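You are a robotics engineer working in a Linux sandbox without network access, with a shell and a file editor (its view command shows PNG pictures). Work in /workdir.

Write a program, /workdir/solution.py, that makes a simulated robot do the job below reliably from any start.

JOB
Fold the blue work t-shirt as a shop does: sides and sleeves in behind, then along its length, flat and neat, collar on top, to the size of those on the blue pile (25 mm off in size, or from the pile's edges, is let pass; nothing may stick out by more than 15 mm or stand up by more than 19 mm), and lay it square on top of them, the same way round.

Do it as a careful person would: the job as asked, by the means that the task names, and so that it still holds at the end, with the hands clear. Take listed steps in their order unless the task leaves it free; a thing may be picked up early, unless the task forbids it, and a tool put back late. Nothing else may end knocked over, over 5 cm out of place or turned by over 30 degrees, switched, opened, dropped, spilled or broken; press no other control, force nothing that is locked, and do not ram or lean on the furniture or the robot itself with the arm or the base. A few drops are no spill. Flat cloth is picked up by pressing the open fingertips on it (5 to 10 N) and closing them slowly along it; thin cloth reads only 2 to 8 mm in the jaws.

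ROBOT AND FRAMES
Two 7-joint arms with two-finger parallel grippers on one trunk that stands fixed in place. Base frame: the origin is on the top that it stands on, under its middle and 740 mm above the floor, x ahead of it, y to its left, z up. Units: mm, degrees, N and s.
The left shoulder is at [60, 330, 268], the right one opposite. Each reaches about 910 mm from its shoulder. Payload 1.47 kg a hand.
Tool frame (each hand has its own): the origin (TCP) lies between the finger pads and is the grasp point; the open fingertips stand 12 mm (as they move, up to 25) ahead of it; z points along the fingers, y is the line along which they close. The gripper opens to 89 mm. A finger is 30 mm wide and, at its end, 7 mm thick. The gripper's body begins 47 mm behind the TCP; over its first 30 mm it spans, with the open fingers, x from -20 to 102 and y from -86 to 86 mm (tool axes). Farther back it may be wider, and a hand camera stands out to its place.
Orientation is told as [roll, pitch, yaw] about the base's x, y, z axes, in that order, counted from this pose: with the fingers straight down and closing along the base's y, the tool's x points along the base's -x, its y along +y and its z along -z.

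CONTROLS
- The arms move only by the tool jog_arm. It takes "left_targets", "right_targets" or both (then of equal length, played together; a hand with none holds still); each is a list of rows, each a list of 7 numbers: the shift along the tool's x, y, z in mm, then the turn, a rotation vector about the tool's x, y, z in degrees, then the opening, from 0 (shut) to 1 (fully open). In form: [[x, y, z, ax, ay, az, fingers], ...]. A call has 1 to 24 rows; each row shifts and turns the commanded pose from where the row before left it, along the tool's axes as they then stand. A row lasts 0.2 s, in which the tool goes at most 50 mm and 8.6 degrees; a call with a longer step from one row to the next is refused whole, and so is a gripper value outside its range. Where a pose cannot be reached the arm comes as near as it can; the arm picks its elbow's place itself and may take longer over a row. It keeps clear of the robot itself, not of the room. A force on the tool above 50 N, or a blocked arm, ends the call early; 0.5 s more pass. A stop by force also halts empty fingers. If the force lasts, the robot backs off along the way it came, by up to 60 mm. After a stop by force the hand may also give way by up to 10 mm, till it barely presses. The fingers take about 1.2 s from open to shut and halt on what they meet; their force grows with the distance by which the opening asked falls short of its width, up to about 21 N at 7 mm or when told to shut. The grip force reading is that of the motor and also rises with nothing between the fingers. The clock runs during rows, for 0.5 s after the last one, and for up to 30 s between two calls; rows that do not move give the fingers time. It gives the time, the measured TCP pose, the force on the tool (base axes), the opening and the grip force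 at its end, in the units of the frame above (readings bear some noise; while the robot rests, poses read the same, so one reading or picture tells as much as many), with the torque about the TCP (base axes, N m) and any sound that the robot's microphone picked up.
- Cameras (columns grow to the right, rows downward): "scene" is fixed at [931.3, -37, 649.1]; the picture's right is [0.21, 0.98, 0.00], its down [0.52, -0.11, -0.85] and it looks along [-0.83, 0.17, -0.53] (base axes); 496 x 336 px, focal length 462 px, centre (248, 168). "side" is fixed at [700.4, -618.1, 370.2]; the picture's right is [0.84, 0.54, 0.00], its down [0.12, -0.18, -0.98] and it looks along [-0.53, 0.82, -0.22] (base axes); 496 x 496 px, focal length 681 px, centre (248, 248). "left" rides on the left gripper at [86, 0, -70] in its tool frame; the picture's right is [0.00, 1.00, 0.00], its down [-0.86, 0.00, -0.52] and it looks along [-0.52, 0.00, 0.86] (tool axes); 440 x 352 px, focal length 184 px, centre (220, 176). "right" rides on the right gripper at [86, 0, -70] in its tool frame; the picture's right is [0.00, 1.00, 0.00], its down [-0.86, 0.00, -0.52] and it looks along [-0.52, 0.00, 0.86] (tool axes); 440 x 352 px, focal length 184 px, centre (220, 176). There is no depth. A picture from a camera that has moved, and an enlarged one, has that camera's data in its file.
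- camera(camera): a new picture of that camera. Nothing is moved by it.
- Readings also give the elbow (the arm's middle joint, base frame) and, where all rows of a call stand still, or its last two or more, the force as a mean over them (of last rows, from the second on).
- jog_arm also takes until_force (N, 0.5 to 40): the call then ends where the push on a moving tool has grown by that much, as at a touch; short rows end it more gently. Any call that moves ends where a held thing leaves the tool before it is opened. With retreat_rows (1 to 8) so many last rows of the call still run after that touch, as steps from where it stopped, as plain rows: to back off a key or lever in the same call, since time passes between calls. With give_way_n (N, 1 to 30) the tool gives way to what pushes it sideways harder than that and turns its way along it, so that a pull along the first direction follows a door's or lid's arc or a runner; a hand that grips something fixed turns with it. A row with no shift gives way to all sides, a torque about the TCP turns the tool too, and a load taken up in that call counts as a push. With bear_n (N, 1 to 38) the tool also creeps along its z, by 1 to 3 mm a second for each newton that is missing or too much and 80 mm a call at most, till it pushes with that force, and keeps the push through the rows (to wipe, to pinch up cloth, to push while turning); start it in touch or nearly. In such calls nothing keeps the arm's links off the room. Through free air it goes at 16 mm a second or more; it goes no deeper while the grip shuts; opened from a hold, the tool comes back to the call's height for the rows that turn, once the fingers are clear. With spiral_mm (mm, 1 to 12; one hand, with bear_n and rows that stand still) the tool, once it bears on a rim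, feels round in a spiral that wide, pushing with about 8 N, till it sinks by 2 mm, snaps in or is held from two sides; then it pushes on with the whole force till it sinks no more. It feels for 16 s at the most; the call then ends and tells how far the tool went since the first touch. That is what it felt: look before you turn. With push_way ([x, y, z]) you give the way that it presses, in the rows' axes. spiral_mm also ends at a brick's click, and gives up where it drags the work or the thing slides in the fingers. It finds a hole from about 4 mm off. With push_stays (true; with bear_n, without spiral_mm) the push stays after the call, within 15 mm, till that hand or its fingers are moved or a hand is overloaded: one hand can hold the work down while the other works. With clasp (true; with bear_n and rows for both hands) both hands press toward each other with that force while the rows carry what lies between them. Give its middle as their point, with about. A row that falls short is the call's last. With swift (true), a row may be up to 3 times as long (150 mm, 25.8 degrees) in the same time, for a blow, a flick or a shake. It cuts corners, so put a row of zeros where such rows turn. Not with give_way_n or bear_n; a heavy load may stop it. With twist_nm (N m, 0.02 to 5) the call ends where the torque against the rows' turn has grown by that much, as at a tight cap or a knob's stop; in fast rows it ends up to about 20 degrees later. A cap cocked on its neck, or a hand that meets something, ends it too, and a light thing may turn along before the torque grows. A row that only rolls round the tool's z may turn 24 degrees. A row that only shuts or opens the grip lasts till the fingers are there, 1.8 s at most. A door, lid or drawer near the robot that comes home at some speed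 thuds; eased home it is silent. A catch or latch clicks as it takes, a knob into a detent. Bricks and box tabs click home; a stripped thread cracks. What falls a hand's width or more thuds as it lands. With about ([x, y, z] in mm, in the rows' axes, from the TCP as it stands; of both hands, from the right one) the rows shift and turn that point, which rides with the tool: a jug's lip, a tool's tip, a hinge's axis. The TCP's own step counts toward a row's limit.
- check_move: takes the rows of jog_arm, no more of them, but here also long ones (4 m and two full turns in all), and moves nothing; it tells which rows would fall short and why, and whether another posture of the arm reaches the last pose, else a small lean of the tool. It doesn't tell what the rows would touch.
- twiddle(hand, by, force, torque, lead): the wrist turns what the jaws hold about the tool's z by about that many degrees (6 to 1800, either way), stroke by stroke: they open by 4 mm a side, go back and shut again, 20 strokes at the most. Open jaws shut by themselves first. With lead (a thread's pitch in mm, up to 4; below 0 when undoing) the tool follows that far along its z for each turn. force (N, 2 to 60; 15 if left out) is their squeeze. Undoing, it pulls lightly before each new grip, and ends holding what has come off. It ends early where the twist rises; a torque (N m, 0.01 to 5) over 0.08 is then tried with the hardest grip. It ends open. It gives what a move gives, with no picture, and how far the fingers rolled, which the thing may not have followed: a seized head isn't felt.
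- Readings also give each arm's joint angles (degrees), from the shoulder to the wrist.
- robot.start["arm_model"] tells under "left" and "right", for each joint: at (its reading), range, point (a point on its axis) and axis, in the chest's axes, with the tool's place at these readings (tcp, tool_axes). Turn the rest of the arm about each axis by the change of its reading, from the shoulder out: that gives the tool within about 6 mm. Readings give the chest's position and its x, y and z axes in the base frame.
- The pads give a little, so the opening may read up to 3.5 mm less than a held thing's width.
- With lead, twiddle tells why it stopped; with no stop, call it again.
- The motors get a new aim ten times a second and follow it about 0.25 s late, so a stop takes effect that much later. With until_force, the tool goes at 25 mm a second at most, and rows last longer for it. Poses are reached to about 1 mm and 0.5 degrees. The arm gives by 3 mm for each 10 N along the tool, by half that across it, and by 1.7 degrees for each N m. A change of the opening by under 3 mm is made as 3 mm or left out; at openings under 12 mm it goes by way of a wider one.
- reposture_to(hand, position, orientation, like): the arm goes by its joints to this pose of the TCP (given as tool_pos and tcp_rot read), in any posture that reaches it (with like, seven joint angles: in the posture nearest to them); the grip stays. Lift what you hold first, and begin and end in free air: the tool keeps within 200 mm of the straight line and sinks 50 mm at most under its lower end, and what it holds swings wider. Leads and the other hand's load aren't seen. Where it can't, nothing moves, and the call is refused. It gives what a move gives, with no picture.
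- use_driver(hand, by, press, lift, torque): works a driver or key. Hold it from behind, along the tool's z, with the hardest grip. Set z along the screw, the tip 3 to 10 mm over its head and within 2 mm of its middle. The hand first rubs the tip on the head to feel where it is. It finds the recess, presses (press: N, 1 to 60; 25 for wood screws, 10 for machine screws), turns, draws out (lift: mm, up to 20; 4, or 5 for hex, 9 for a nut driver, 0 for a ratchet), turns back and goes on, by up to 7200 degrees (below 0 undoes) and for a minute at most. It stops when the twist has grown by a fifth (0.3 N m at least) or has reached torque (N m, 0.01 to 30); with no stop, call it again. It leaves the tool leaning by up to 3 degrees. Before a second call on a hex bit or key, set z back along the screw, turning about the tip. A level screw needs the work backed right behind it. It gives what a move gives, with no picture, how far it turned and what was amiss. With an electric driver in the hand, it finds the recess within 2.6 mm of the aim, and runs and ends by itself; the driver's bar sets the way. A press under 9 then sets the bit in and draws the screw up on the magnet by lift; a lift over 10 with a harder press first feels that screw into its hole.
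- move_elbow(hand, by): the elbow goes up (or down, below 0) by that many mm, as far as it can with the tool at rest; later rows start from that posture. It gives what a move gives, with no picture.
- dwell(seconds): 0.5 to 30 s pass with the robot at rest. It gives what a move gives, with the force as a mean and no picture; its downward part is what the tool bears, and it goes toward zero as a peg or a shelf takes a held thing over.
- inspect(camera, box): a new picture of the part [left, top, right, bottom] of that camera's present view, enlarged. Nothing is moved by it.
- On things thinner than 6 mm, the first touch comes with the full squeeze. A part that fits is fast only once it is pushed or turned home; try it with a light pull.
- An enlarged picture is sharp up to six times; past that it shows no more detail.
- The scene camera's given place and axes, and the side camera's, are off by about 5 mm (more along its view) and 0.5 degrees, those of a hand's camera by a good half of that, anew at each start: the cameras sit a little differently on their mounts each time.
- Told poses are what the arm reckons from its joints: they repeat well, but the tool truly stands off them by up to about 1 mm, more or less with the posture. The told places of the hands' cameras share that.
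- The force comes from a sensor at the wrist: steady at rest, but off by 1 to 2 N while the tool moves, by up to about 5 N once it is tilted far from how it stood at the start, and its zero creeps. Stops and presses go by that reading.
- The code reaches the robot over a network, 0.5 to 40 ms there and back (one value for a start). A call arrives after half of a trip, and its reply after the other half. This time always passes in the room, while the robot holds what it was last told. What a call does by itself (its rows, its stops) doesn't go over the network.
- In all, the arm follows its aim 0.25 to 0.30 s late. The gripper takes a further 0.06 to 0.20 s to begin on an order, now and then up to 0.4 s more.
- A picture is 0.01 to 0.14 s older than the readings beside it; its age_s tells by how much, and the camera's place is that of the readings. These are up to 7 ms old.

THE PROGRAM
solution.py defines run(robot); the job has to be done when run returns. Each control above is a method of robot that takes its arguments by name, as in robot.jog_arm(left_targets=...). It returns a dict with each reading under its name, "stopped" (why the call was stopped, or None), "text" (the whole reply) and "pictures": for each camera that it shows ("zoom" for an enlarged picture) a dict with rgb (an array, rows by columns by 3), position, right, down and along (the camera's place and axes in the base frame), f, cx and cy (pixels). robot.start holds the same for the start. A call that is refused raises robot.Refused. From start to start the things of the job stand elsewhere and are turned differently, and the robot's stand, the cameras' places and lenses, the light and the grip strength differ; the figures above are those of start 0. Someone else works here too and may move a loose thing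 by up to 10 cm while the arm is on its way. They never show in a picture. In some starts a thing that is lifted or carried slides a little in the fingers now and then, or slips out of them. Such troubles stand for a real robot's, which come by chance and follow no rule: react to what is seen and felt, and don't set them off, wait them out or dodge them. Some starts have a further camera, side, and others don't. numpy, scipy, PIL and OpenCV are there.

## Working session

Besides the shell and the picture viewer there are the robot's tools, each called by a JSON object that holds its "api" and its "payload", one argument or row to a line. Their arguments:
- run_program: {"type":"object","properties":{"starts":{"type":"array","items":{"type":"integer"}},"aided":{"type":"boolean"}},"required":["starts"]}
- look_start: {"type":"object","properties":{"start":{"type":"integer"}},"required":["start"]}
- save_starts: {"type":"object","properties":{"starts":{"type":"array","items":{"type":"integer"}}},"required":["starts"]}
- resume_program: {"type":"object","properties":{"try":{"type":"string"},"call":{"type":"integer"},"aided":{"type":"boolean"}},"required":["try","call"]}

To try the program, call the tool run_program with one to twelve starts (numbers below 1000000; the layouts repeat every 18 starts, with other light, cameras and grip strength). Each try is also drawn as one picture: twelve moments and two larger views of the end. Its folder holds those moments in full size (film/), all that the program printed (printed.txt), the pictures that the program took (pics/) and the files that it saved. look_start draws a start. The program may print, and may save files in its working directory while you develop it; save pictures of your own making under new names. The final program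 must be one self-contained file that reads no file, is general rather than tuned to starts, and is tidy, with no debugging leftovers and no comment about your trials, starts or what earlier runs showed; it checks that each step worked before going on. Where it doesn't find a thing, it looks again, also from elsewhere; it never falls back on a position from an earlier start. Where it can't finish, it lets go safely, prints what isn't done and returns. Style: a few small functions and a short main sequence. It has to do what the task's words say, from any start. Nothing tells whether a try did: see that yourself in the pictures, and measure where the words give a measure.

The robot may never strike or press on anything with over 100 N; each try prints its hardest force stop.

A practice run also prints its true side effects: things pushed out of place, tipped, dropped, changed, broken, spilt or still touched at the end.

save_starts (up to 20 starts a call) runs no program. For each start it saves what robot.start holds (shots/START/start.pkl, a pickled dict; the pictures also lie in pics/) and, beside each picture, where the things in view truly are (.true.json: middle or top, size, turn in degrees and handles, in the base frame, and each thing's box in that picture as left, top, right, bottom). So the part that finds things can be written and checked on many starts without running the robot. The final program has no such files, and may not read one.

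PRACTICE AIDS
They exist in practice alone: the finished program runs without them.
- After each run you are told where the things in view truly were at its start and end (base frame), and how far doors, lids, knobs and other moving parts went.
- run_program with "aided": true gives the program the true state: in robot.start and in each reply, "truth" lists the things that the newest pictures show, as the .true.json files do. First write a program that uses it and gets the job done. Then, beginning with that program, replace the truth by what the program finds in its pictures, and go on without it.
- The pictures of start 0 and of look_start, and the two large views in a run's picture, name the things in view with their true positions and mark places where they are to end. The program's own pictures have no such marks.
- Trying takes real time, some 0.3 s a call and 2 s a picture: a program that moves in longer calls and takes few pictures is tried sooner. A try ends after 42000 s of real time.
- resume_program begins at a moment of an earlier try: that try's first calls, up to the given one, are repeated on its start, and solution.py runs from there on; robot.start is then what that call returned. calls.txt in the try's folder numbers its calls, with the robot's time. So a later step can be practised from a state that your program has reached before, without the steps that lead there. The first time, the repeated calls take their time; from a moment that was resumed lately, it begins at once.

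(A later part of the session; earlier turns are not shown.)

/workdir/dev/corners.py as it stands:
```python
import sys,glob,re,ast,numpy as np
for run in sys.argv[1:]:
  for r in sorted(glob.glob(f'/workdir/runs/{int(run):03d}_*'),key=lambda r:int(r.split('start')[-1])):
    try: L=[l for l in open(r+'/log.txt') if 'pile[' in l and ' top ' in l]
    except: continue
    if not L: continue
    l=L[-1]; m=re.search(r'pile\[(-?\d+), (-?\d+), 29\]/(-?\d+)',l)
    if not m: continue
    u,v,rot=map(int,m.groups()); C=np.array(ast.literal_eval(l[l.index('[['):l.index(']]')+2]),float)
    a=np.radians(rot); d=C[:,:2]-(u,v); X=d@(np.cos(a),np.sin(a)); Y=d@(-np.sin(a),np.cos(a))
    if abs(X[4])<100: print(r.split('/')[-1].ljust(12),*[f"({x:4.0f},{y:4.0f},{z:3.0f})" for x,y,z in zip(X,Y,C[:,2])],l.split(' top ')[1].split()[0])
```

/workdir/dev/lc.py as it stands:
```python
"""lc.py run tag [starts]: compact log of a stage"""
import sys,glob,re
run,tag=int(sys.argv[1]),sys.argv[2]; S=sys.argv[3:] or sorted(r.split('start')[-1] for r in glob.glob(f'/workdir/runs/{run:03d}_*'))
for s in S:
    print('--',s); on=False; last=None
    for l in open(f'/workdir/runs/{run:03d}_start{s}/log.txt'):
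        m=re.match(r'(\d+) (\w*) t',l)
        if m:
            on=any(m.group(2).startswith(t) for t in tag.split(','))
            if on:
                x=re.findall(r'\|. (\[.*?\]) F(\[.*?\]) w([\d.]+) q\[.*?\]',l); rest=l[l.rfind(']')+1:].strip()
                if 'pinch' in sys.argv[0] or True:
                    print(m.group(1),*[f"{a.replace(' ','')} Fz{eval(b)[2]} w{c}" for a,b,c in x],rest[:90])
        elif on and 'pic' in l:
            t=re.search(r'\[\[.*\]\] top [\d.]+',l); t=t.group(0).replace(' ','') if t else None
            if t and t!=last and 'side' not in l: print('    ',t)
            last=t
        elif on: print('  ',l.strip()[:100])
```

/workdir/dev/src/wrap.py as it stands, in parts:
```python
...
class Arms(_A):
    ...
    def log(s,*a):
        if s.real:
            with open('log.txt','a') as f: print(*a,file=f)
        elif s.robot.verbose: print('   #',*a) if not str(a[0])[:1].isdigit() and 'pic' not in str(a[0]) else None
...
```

View /workdir/dev/o1.png

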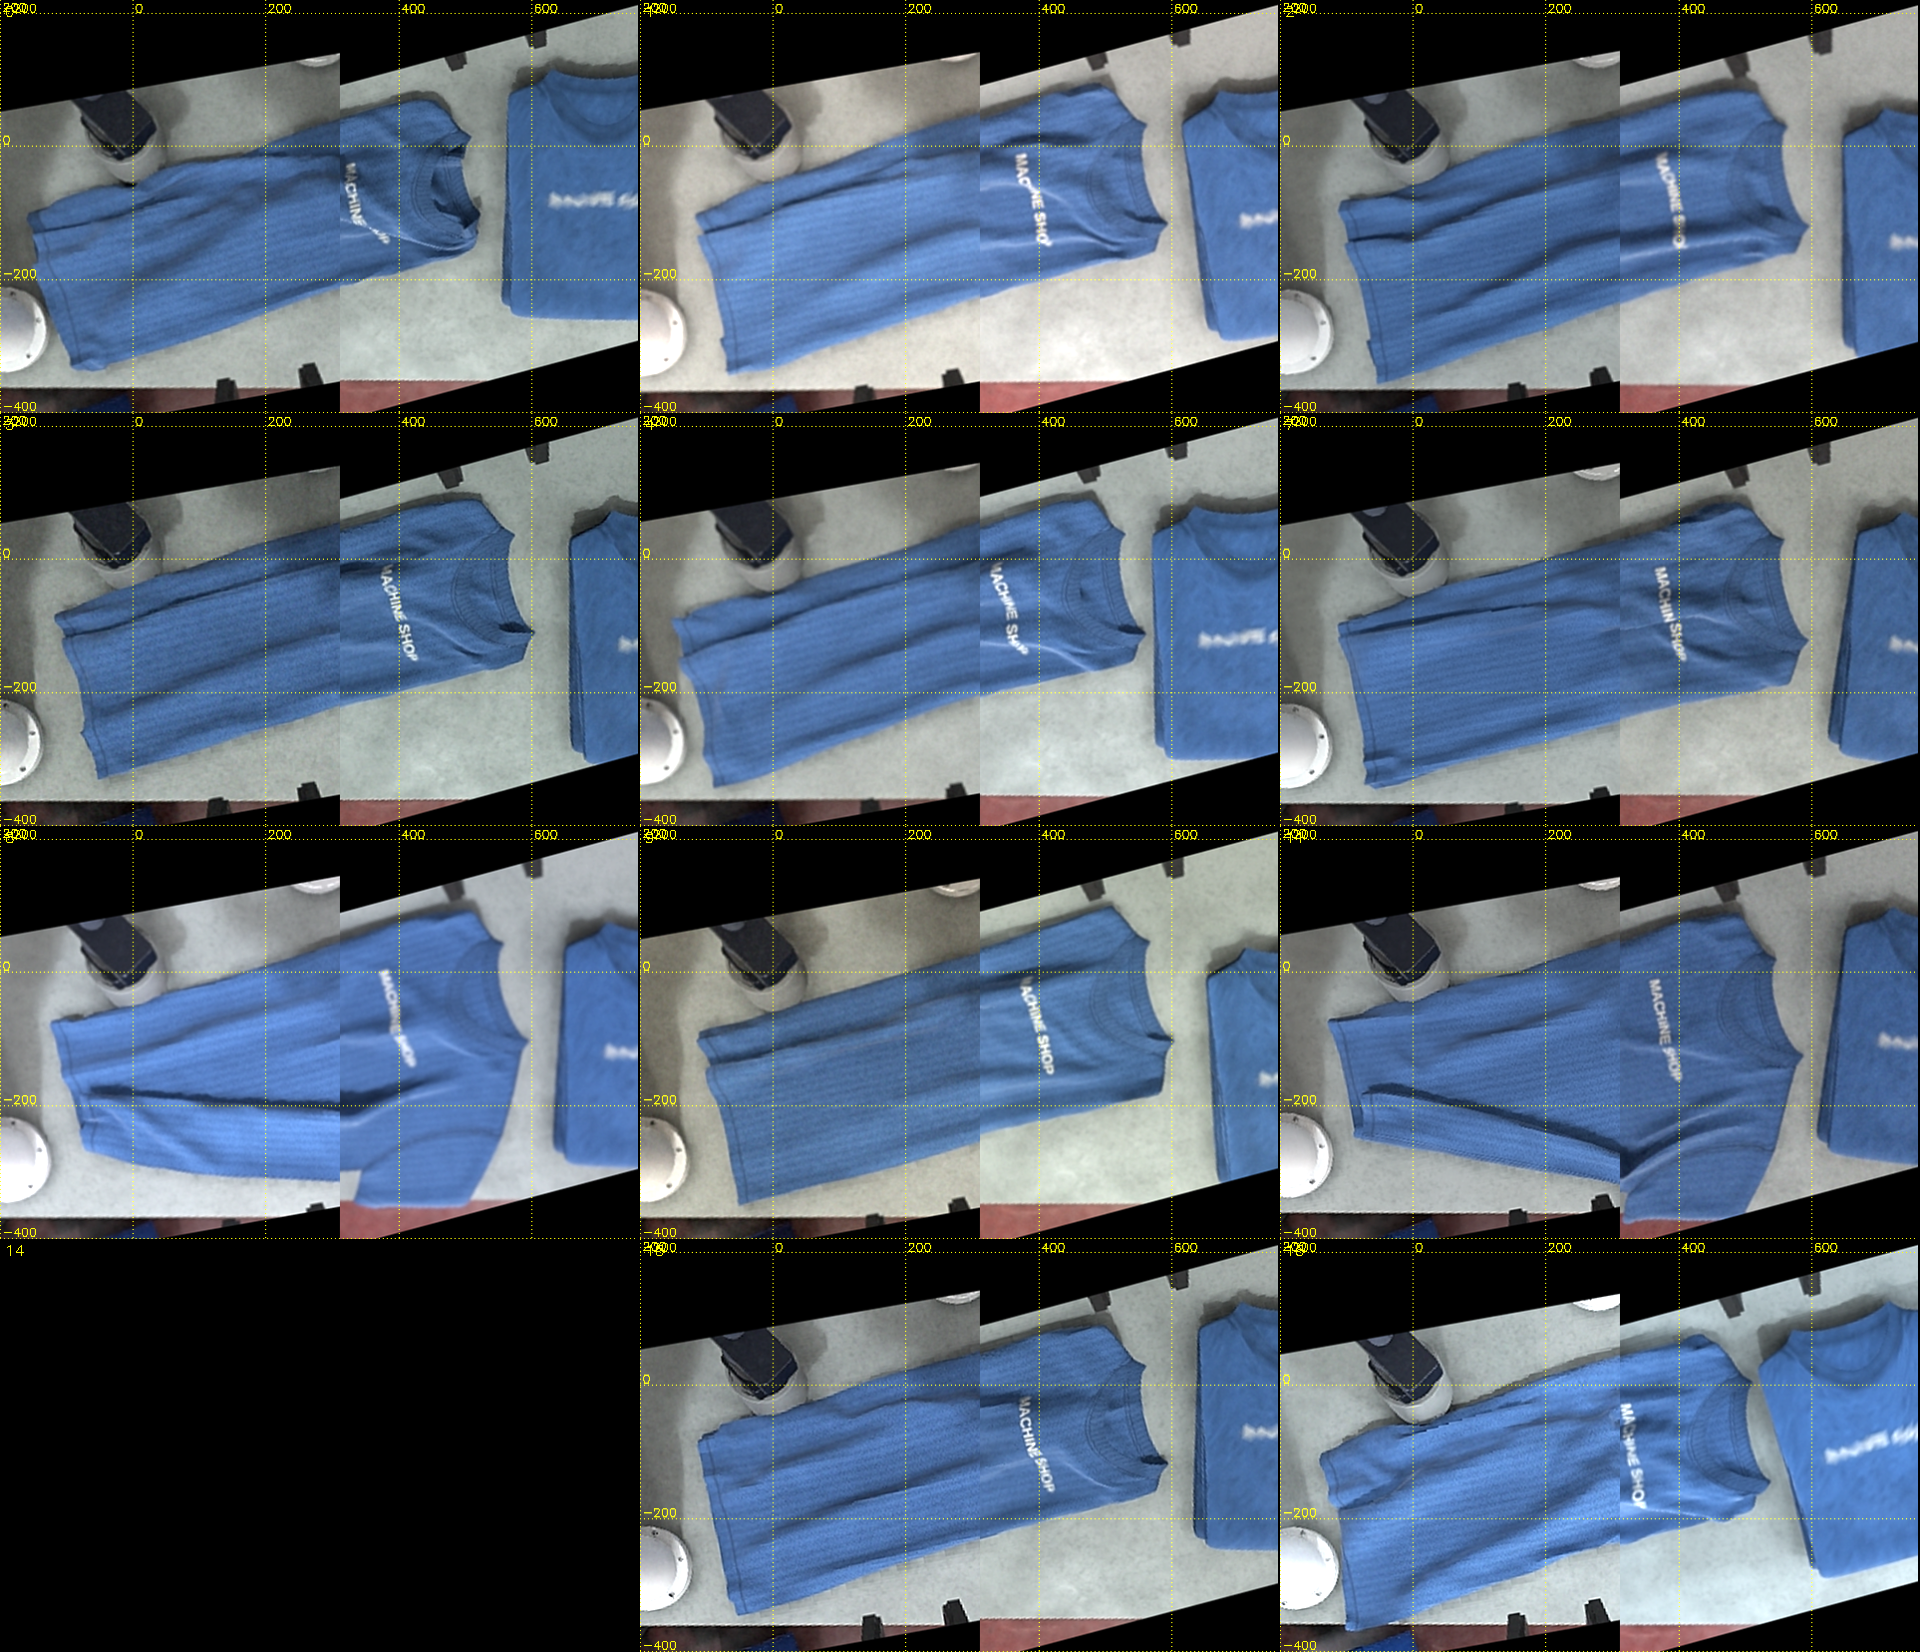

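```bash
cd /workdir/dev; cat fin.py | head -30; python3 corners.py 18 2>&1 | head -30; ls ../runs/018_start9/pics | tail -32 | grep png | tr '\n' ' '; rm o.png; python3 fin.py 18; python3 -c "
from PIL import Image; i=Image.open('o.png'); print(i.size)"
```

```text
"""fin.py run starts... : final views"""
from v import *
import re
def truthpile(r):
    L=[l for l in open(r+'/log.txt') if 'pile[' in l]; m=re.search(r'pile\[(-?\d+), (-?\d+), 29\]/(-?\d+)',L[-1]); return tuple(map(int,m.groups()))
run=int(sys.argv[1]); S=list(map(int,sys.argv[2:])) or sorted(int(r.split('start')[-1][:-9]) for r in glob.glob(f'/workdir/runs/{run:03d}_*/pile.pkl'))
ims=[];names=[]
for s in S:
    r=f'/workdir/runs/{run:03d}_start{s}'; P=pics(r); Z=[p for p in P if 'zoom' in p['name']]
    top=[l for l in open(r+'/log.txt') if ' top ' in l][-1].split(' top ')[1].split()[0]
    ims+= [pileview(Z[0],truthpile(r),55,res=1.1)]+[z['rgb'] for z in Z[5:6]]+[np.zeros((9,9,3),np.uint8)]*(1-len(Z[5:6])); names+=[f"{s} top {top}",""]
sheet(ims,6 if len(S)>3 else 3,320 if len(S)>3 else 500,names=names,asp=1.05,gain=1.2)
018_start0   (-111, 141, 51) (  68, 112, 59) (  -8,  45, 45) ( -18,  55, 59) (  -8, 157, 41) 90.0
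018_start1   ( -87, 139, 53) (  54, 134, 41) (  14,  40, 54) (  -9,  99, 67) (  40, 149, 43) 85.0
018_start2   ( -97, 176, 48) (  69, 164, 50) (  29,  91, 63) ( -36, 113, 56) (  29, 183, 38) 86.0
018_start3   (-128, 140, 51) (  54, 162, 47) ( -29,  67, 66) ( -12,  88, 52) (  16, 166, 42) 78.0
018_start4   (-112, 164, 53) ( 125, 175, 40) (  -4,  62, 49) ( -21, 109, 44) (  31, 167, 47) 86.0
018_start7   (-129, 144, 41) ( 110, 143, 48) (   1,  43, 44) ( -75, 101, 55) (  -2, 162, 41) 93.0
018_start9   (-119, 163, 46) (  95, 165, 52) (  -9,  61, 52) ( -42,  91, 51) (  -4, 159, 46) 84.0
018_start11  ( -49,  86, 56) (  78, 167, 41) (  14, -35, 52) ( -12,  98, 52) (  77, 148, 45) 107.0
018_start15  (-152, 161, 25) (  90, 184, 43) (  18,  52, 52) ( -98, 121, 49) (  49, 163, 53) 77.0
018_start16  ( -72, 143, 50) (  98, 124, 49) (  33,  77, 46) (  -3,  98, 52) (  17, 189, 45) 92.0
058_left.png 068_left.png 071_left.png 073_right.png 081_left.png 083_left.png 085_right.png 090_right.png 091_left.png 112_left.png 113_zoom.png 115_zoom.png 117_zoom.png 119_zoom.png 121_zoom.png 124_zoom.png (1920, 1344)
```

View /workdir/dev/o.png

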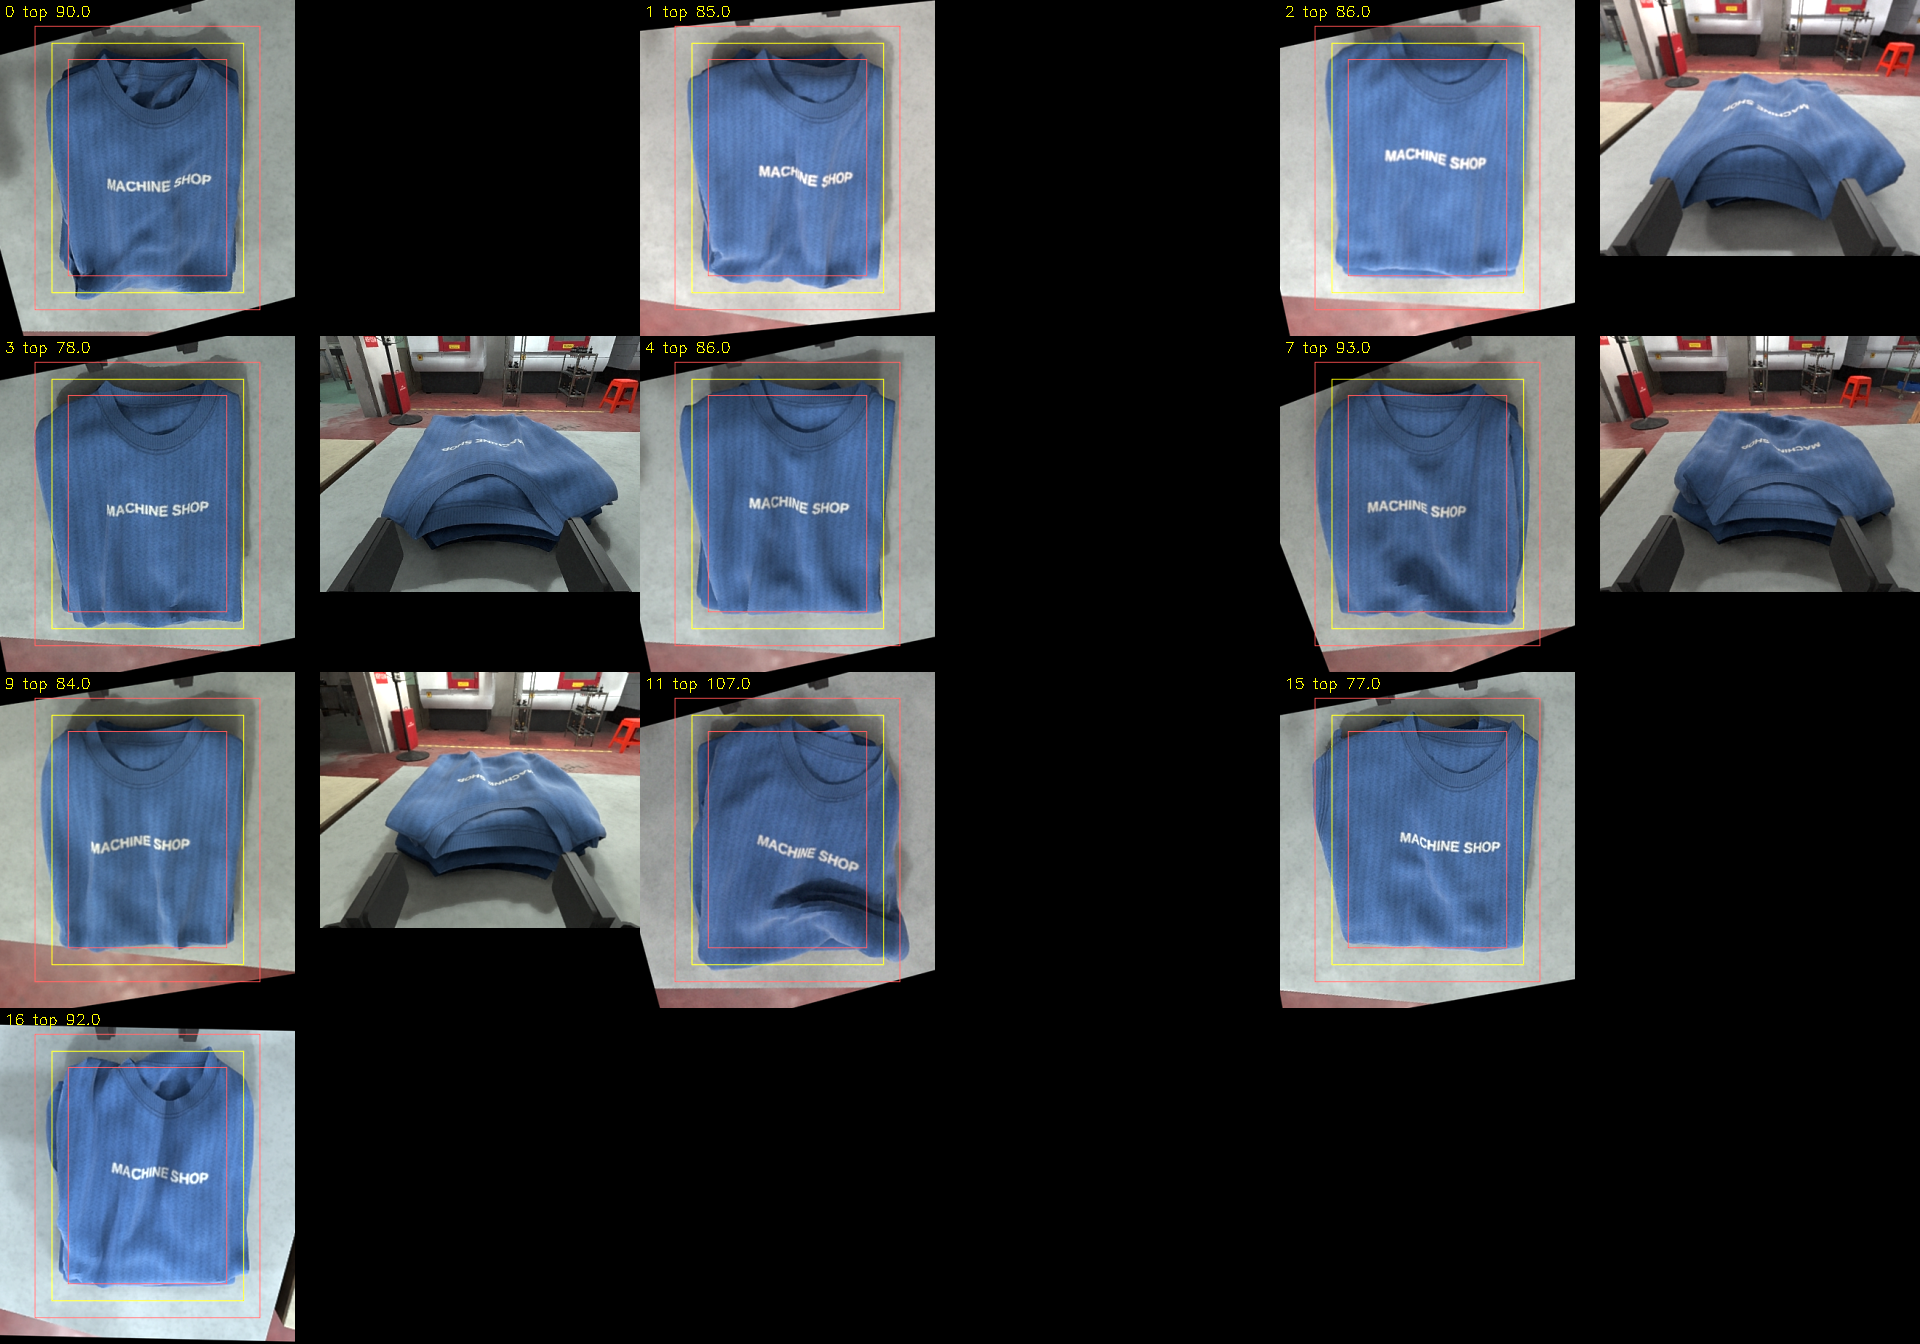

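```bash
cd /workdir/dev; python3 lc.py 18 fold_,lay_on 9 3 | cut -c1-120; python3 - <<'E'
import re,numpy as np
for s in (0,1,2,3,4,7,9,15,16):
    L=open(f'/workdir/runs/018_start{s}/log.txt').read().split('\n')
    i=[k for k,l in enumerate(L) if ' lay_on_pile t' in l][0]
    c=[l for l in L[:i] if 'pic' in l and '[[' in l][-1]; c=np.array(eval(re.search(r'\[\[.*\]\]',c).group(0)),float)
    w=np.radians(14); R=np.array([[np.cos(w),np.sin(w)],[-np.sin(w),np.cos(w)]])
    print(s,((c[:,:2]-c[4,:2])@R.T).round().astype(int).tolist(),c[:,2])
E
```

```text
-- 9
27 [554,104,314] Fz-1.4 w26.4 [-65,-154,120] Fz0.1 w26.8 
28 [522,-72,120] Fz0.2 w26.4 [-65,-154,120] Fz0.1 w26.8 
     [[-103,-59,5],[-45,-384,-144],[483,-395,-207],[398,121,13],[581,-213,2]]top29.0
31 [523,-73,7] Fz-0.4 w35.2 [-64,-155,7] Fz0.1 w35.2 
32 [524,-74,3] Fz6.8 w5.2 [-64,-154,4] Fz6.3 w3.6 
33 [486,90,5] Fz2.6 w5.2 [-95,-68,5] Fz3.7 w3.6 
34 [486,90,5] Fz1.7 w27.6 [-94,-68,6] Fz1.2 w26.4 
35 [487,102,97] Fz-0.9 w27.1 [-92,-68,99] Fz0.2 w26.4 
42 [553,104,314] Fz-1.4 w27.1 [-32,-330,120] Fz0.3 w26.4 
43 [557,-181,120] Fz-0.2 w27.1 [-32,-330,120] Fz-0.1 w26.4 
     [[-89,-157,9],[-40,-387,-30],[511,-387,-34],[448,-102,1],[557,-33,2]]top28.0
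46 [557,-182,7] Fz-0.2 w36.0 [-33,-330,6] Fz0.3 w35.5 
47 [559,-183,3] Fz6.6 w3.1 [-32,-331,5] Fz7.8 w4.3 
48 [565,-179,4] Fz8.4 w3.1 [-33,-331,5] Fz6.0 w4.0 
49 [565,-180,6] Fz3.6 w26.4 [-33,-331,7] Fz1.8 w26.8 
50 [570,-189,94] Fz0.5 w25.9 [-24,-340,95] Fz0.1 w26.8 
67 [540,-200,200] Fz0.1 w12.8 [204,-319,314] Fz-0.5 w26.8 
68 [540,-200,200] Fz-0.1 w12.8 [230,-52,120] Fz0.2 w26.8 
69 [276,-208,120] Fz0.5 w12.8 [230,-53,120] Fz0.2 w26.8 
     [[-83,-167,2],[-59,-277,2],[438,-23,11],[448,-130,1],[567,-38,2]]top31.0
72 [277,-210,7] Fz3.2 w54.0 [230,-51,7] Fz0.6 w53.5 
73 [278,-210,9] Fz9.8 w6.8 [233,-51,7] Fz7.2 w7.9 
74 [311,-308,9] Fz10.1 w6.8 [259,-152,7] Fz6.6 w7.6 
75 [311,-308,9] Fz9.2 w6.8 [259,-152,8] Fz1.9 w22.8 
76 [311,-308,9] Fz9.1 w6.8 [261,-157,16] Fz4.9 w22.8 
77 [311,-308,9] Fz9.3 w6.8 [261,-158,17] Fz5.0 w7.2 
78 [311,-308,10] Fz1.6 w22.8 [261,-158,17] Fz5.2 w7.2 
79 [313,-310,8] Fz7.7 w22.8 [261,-158,17] Fz5.1 w7.2 
80 [313,-310,8] Fz7.4 w7.6 [261,-158,17] Fz5.1 w7.2 
   DRAPE span 156 tilt 2 short [-4. -4.]
81 [554,-159,396] Fz-1.1 w6.5 [401,-130,397] Fz-0.7 w6.8 
82 [818,58,390] Fz-1.6 w6.5 [662,38,384] Fz-1.1 w6.5 
83 [865,-274,60] Fz1.0 w6.5 [711,-291,65] Fz6.4 w6.8 
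84 [864,-273,56] Fz0.0 w26.4 [712,-291,66] Fz0.3 w26.4 
85 [839,-311,148] Fz-0.3 w26.4 [685,-326,147] Fz0.0 w26.4 
86 [839,-311,147] Fz-0.3 w26.4 [400,-300,221] Fz-0.2 w26.4 
-- 3
27 [553,104,315] Fz0.0 w26.8 [-74,-166,120] Fz0.2 w26.8 
28 [513,-102,120] Fz0.0 w26.8 [-74,-166,120] Fz0.1 w26.8 
     [[-102,-52,9],[-50,-385,-155],[448,-404,-229],[409,87,1],[570,-255,2]]top19.0
31 [514,-102,7] Fz-0.1 w36.0 [-75,-166,7] Fz0.5 w36.0 
32 [516,-104,2] Fz6.3 w3.6 [-74,-166,5] Fz10.2 w3.6 
33 [477,87,5] Fz4.2 w3.6 [-94,-67,5] Fz4.5 w3.2 
34 [477,88,6] Fz2.2 w26.8 [-93,-67,6] Fz1.3 w26.4 
35 [478,100,96] Fz0.4 w26.4 [-92,-68,98] Fz0.0 w26.4 
42 [554,104,314] Fz0.1 w26.4 [-31,-321,120] Fz0.4 w26.4 
43 [569,-151,120] Fz0.1 w26.4 [-31,-321,120] Fz0.3 w26.4 
     [[-72,-156,2],[-28,-387,-35],[521,-391,-39],[466,-80,1],[559,-37,2]]top25.0
46 [570,-150,7] Fz0.2 w35.2 [-32,-321,7] Fz0.2 w35.2 
47 [571,-151,2] Fz7.5 w3.2 [-30,-322,4] Fz8.3 w4.0 
48 [569,-149,4] Fz2.7 w4.0 [-32,-322,5] Fz8.2 w3.6 
49 [569,-149,3] Fz2.1 w27.2 [-32,-322,7] Fz2.0 w26.8 
50 [573,-159,95] Fz0.0 w26.8 [-23,-330,95] Fz-0.1 w26.8 
67 [540,-199,200] Fz0.2 w13.7 [204,-320,314] Fz0.1 w26.8 
68 [540,-199,200] Fz0.3 w13.7 [224,-37,120] Fz0.0 w26.8 
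69 [265,-168,120] Fz0.2 w13.7 [224,-37,120] Fz0.1 w26.8 
     [[-64,-172,2],[-64,-258,2],[422,-43,5],[458,-115,1],[569,-40,2]]top33.0
72 [263,-169,8] Fz1.2 w52.8 [225,-37,7] Fz1.1 w52.8 
73 [262,-169,8] Fz7.3 w7.2 [227,-37,7] Fz7.5 w8.1 
74 [303,-284,8] Fz9.0 w7.2 [258,-152,7] Fz5.7 w8.1 
75 [303,-284,8] Fz9.0 w7.2 [258,-152,8] Fz1.7 w22.8 
76 [303,-284,8] Fz9.1 w7.2 [259,-156,16] Fz5.3 w23.1 
77 [303,-284,8] Fz9.0 w7.2 [259,-157,16] Fz4.2 w7.5 
78 [303,-284,10] Fz0.9 w23.1 [259,-157,16] Fz4.5 w7.5 
79 [303,-285,8] Fz6.7 w23.1 [259,-157,16] Fz4.6 w7.5 
80 [302,-285,8] Fz6.7 w7.5 [259,-157,16] Fz4.1 w7.5 
   DRAPE span 140 tilt 4 short [-1. -9.]
81 [539,-156,396] Fz-0.7 w6.8 [401,-131,396] Fz-0.7 w7.2 
82 [797,80,393] Fz-0.4 w6.8 [659,62,387] Fz-0.6 w6.8 
83 [843,-253,57] Fz1.5 w6.8 [705,-262,62] Fz4.9 w7.2 
84 [844,-253,56] Fz0.6 w26.8 [706,-263,62] Fz1.6 w26.0 
85 [816,-289,147] Fz0.6 w26.8 [677,-299,144] Fz0.2 w26.0 
86 [816,-289,146] Fz0.7 w26.8 [400,-301,221] Fz0.0 w26.0 
0 [[-648, 21], [-637, -83], [-110, -35], [-117, 12], [0, 0]] [2. 2. 6. 9. 4.]
1 [[-637, 9], [-671, -89], [-155, 81], [-100, -33], [0, 0]] [2. 2. 7. 1. 2.]
2 [[-647, 33], [-672, -92], [-153, 66], [-117, -36], [0, 0]] [2. 2. 5. 1. 2.]
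3 [[-646, 25], [-667, -58], [-143, 33], [-126, -46], [0, 0]] [2. 2. 5. 1. 2.]
4 [[-646, 17], [-658, -77], [-143, 48], [-105, -46], [0, 0]] [ 2.  7.  7. 11.  2.]
7 [[-635, 34], [-670, -91], [-126, 45], [-117, -20], [0, 0]] [2. 2. 5. 1. 2.]
9 [[-662, 32], [-665, -80], [-122, 46], [-138, -60], [0, 0]] [ 2.  2. 11.  1.  2.]
15 [[-650, 62], [-666, -62], [-142, -12], [-121, 17], [0, 0]] [ 2.  2.  2. 14.  2.]
16 [[-617, 35], [-657, -93], [-149, 97], [-101, -19], [0, 0]] [2. 2. 8. 1. 2.]
```

```bash
cd /workdir/dev; ls -la . src; cat mk.sh; wc -l src/*.py
```

```text
.:
total 17956
drwxr-xr-x 3 agent agent    4096 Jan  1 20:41 .
drwxr-xr-x 7 agent agent    4096 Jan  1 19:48 ..
-rw-r--r-- 1 agent agent     722 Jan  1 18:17 corners.py
-rw-r--r-- 1 agent agent    1484 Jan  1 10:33 e1.py
-rw-r--r-- 1 agent agent    1237 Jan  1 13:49 e2.py
-rw-r--r-- 1 agent agent    1189 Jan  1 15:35 e3.py
-rw-r--r-- 1 agent agent    6320 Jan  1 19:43 fake.py
-rw-r--r-- 1 agent agent    3519 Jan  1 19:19 fake2.py
-rw-r--r-- 1 agent agent     837 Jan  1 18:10 fin.py
-rw-r--r-- 1 agent agent     664 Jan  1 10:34 fitctl.py
-rw-r--r-- 1 agent agent    4393 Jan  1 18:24 hm.py
-rw-r--r-- 1 agent agent     272 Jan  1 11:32 keys.py
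-rw-r--r-- 1 agent agent     993 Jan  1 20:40 lc.py
-rw-r--r-- 1 agent agent     509 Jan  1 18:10 lg.sh
-rw-r--r-- 1 agent agent    9929 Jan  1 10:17 lib.py
-rw-r--r-- 1 agent agent 2166322 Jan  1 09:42 m_left.png
-rw-r--r-- 1 agent agent 2181593 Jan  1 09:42 m_right.png
-rw-r--r-- 1 agent agent 2661179 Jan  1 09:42 m_scene.png
-rwxr-xr-x 1 agent agent     140 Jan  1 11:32 mk.sh
-rw-r--r-- 1 agent agent     693 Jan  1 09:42 mont.py
-rw-r--r-- 1 agent agent 1803111 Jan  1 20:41 o.png
-rw-r--r-- 1 agent agent 3147920 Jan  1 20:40 o1.png
-rw-r--r-- 1 agent agent 3145855 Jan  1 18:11 o2.png
-rw-r--r-- 1 agent agent 3147920 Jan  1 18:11 o3.png
-rw-r--r-- 1 agent agent     675 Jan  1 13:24 scan.py
-rwxr-xr-x 1 agent agent     138 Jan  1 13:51 show.sh
drwxr-xr-x 2 agent agent    4096 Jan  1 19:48 src
-rw-r--r-- 1 agent agent    1185 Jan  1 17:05 st.py
-rw-r--r-- 1 agent agent     325 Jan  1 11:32 t1.py
-rw-r--r-- 1 agent agent     667 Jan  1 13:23 t2.py
-rw-r--r-- 1 agent agent     361 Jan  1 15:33 tv.py
-rw-r--r-- 1 agent agent    3855 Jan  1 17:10 v.py

src:
total 144
drwxr-xr-x 2 agent agent  4096 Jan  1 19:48 .
drwxr-xr-x 3 agent agent  4096 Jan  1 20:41 ..
-rw-r--r-- 1 agent agent  6961 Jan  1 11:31 core.py
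-rw-r--r-- 1 agent agent  6961 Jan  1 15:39 core_old.py
-rw-r--r-- 1 agent agent  3396 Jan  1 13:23 dev.py
-rw-r--r-- 1 agent agent  9375 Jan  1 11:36 exp1.py
-rw-r--r-- 1 agent agent  3871 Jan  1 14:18 expD.py
-rw-r--r-- 1 agent agent  3331 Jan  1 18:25 expE.py
-rw-r--r-- 1 agent agent 33036 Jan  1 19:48 main.py
-rw-r--r-- 1 agent agent 29144 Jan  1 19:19 main_faceup.py
-rw-r--r-- 1 agent agent  1788 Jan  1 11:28 probe.py
-rw-r--r-- 1 agent agent  1905 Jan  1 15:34 see.py
-rw-r--r-- 1 agent agent   781 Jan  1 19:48 var.py
-rw-r--r-- 1 agent agent  5357 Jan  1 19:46 wrap.py
-rw-r--r-- 1 agent agent  5430 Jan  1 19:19 wrap_faceup.py
#!/bin/bash
cd /workdir/dev; cat "$@" > ../solution.py; python3 -m py_compile ../solution.py && wc -l ../solution.py; rm -rf ../__pycache__
   157 src/core.py
   157 src/core_old.py
    62 src/dev.py
   164 src/exp1.py
    58 src/expD.py
    46 src/expE.py
   659 src/main.py
   593 src/main_faceup.py
    31 src/probe.py
    38 src/see.py
     6 src/var.py
    98 src/wrap.py
    92 src/wrap_faceup.py
  2161 total
```

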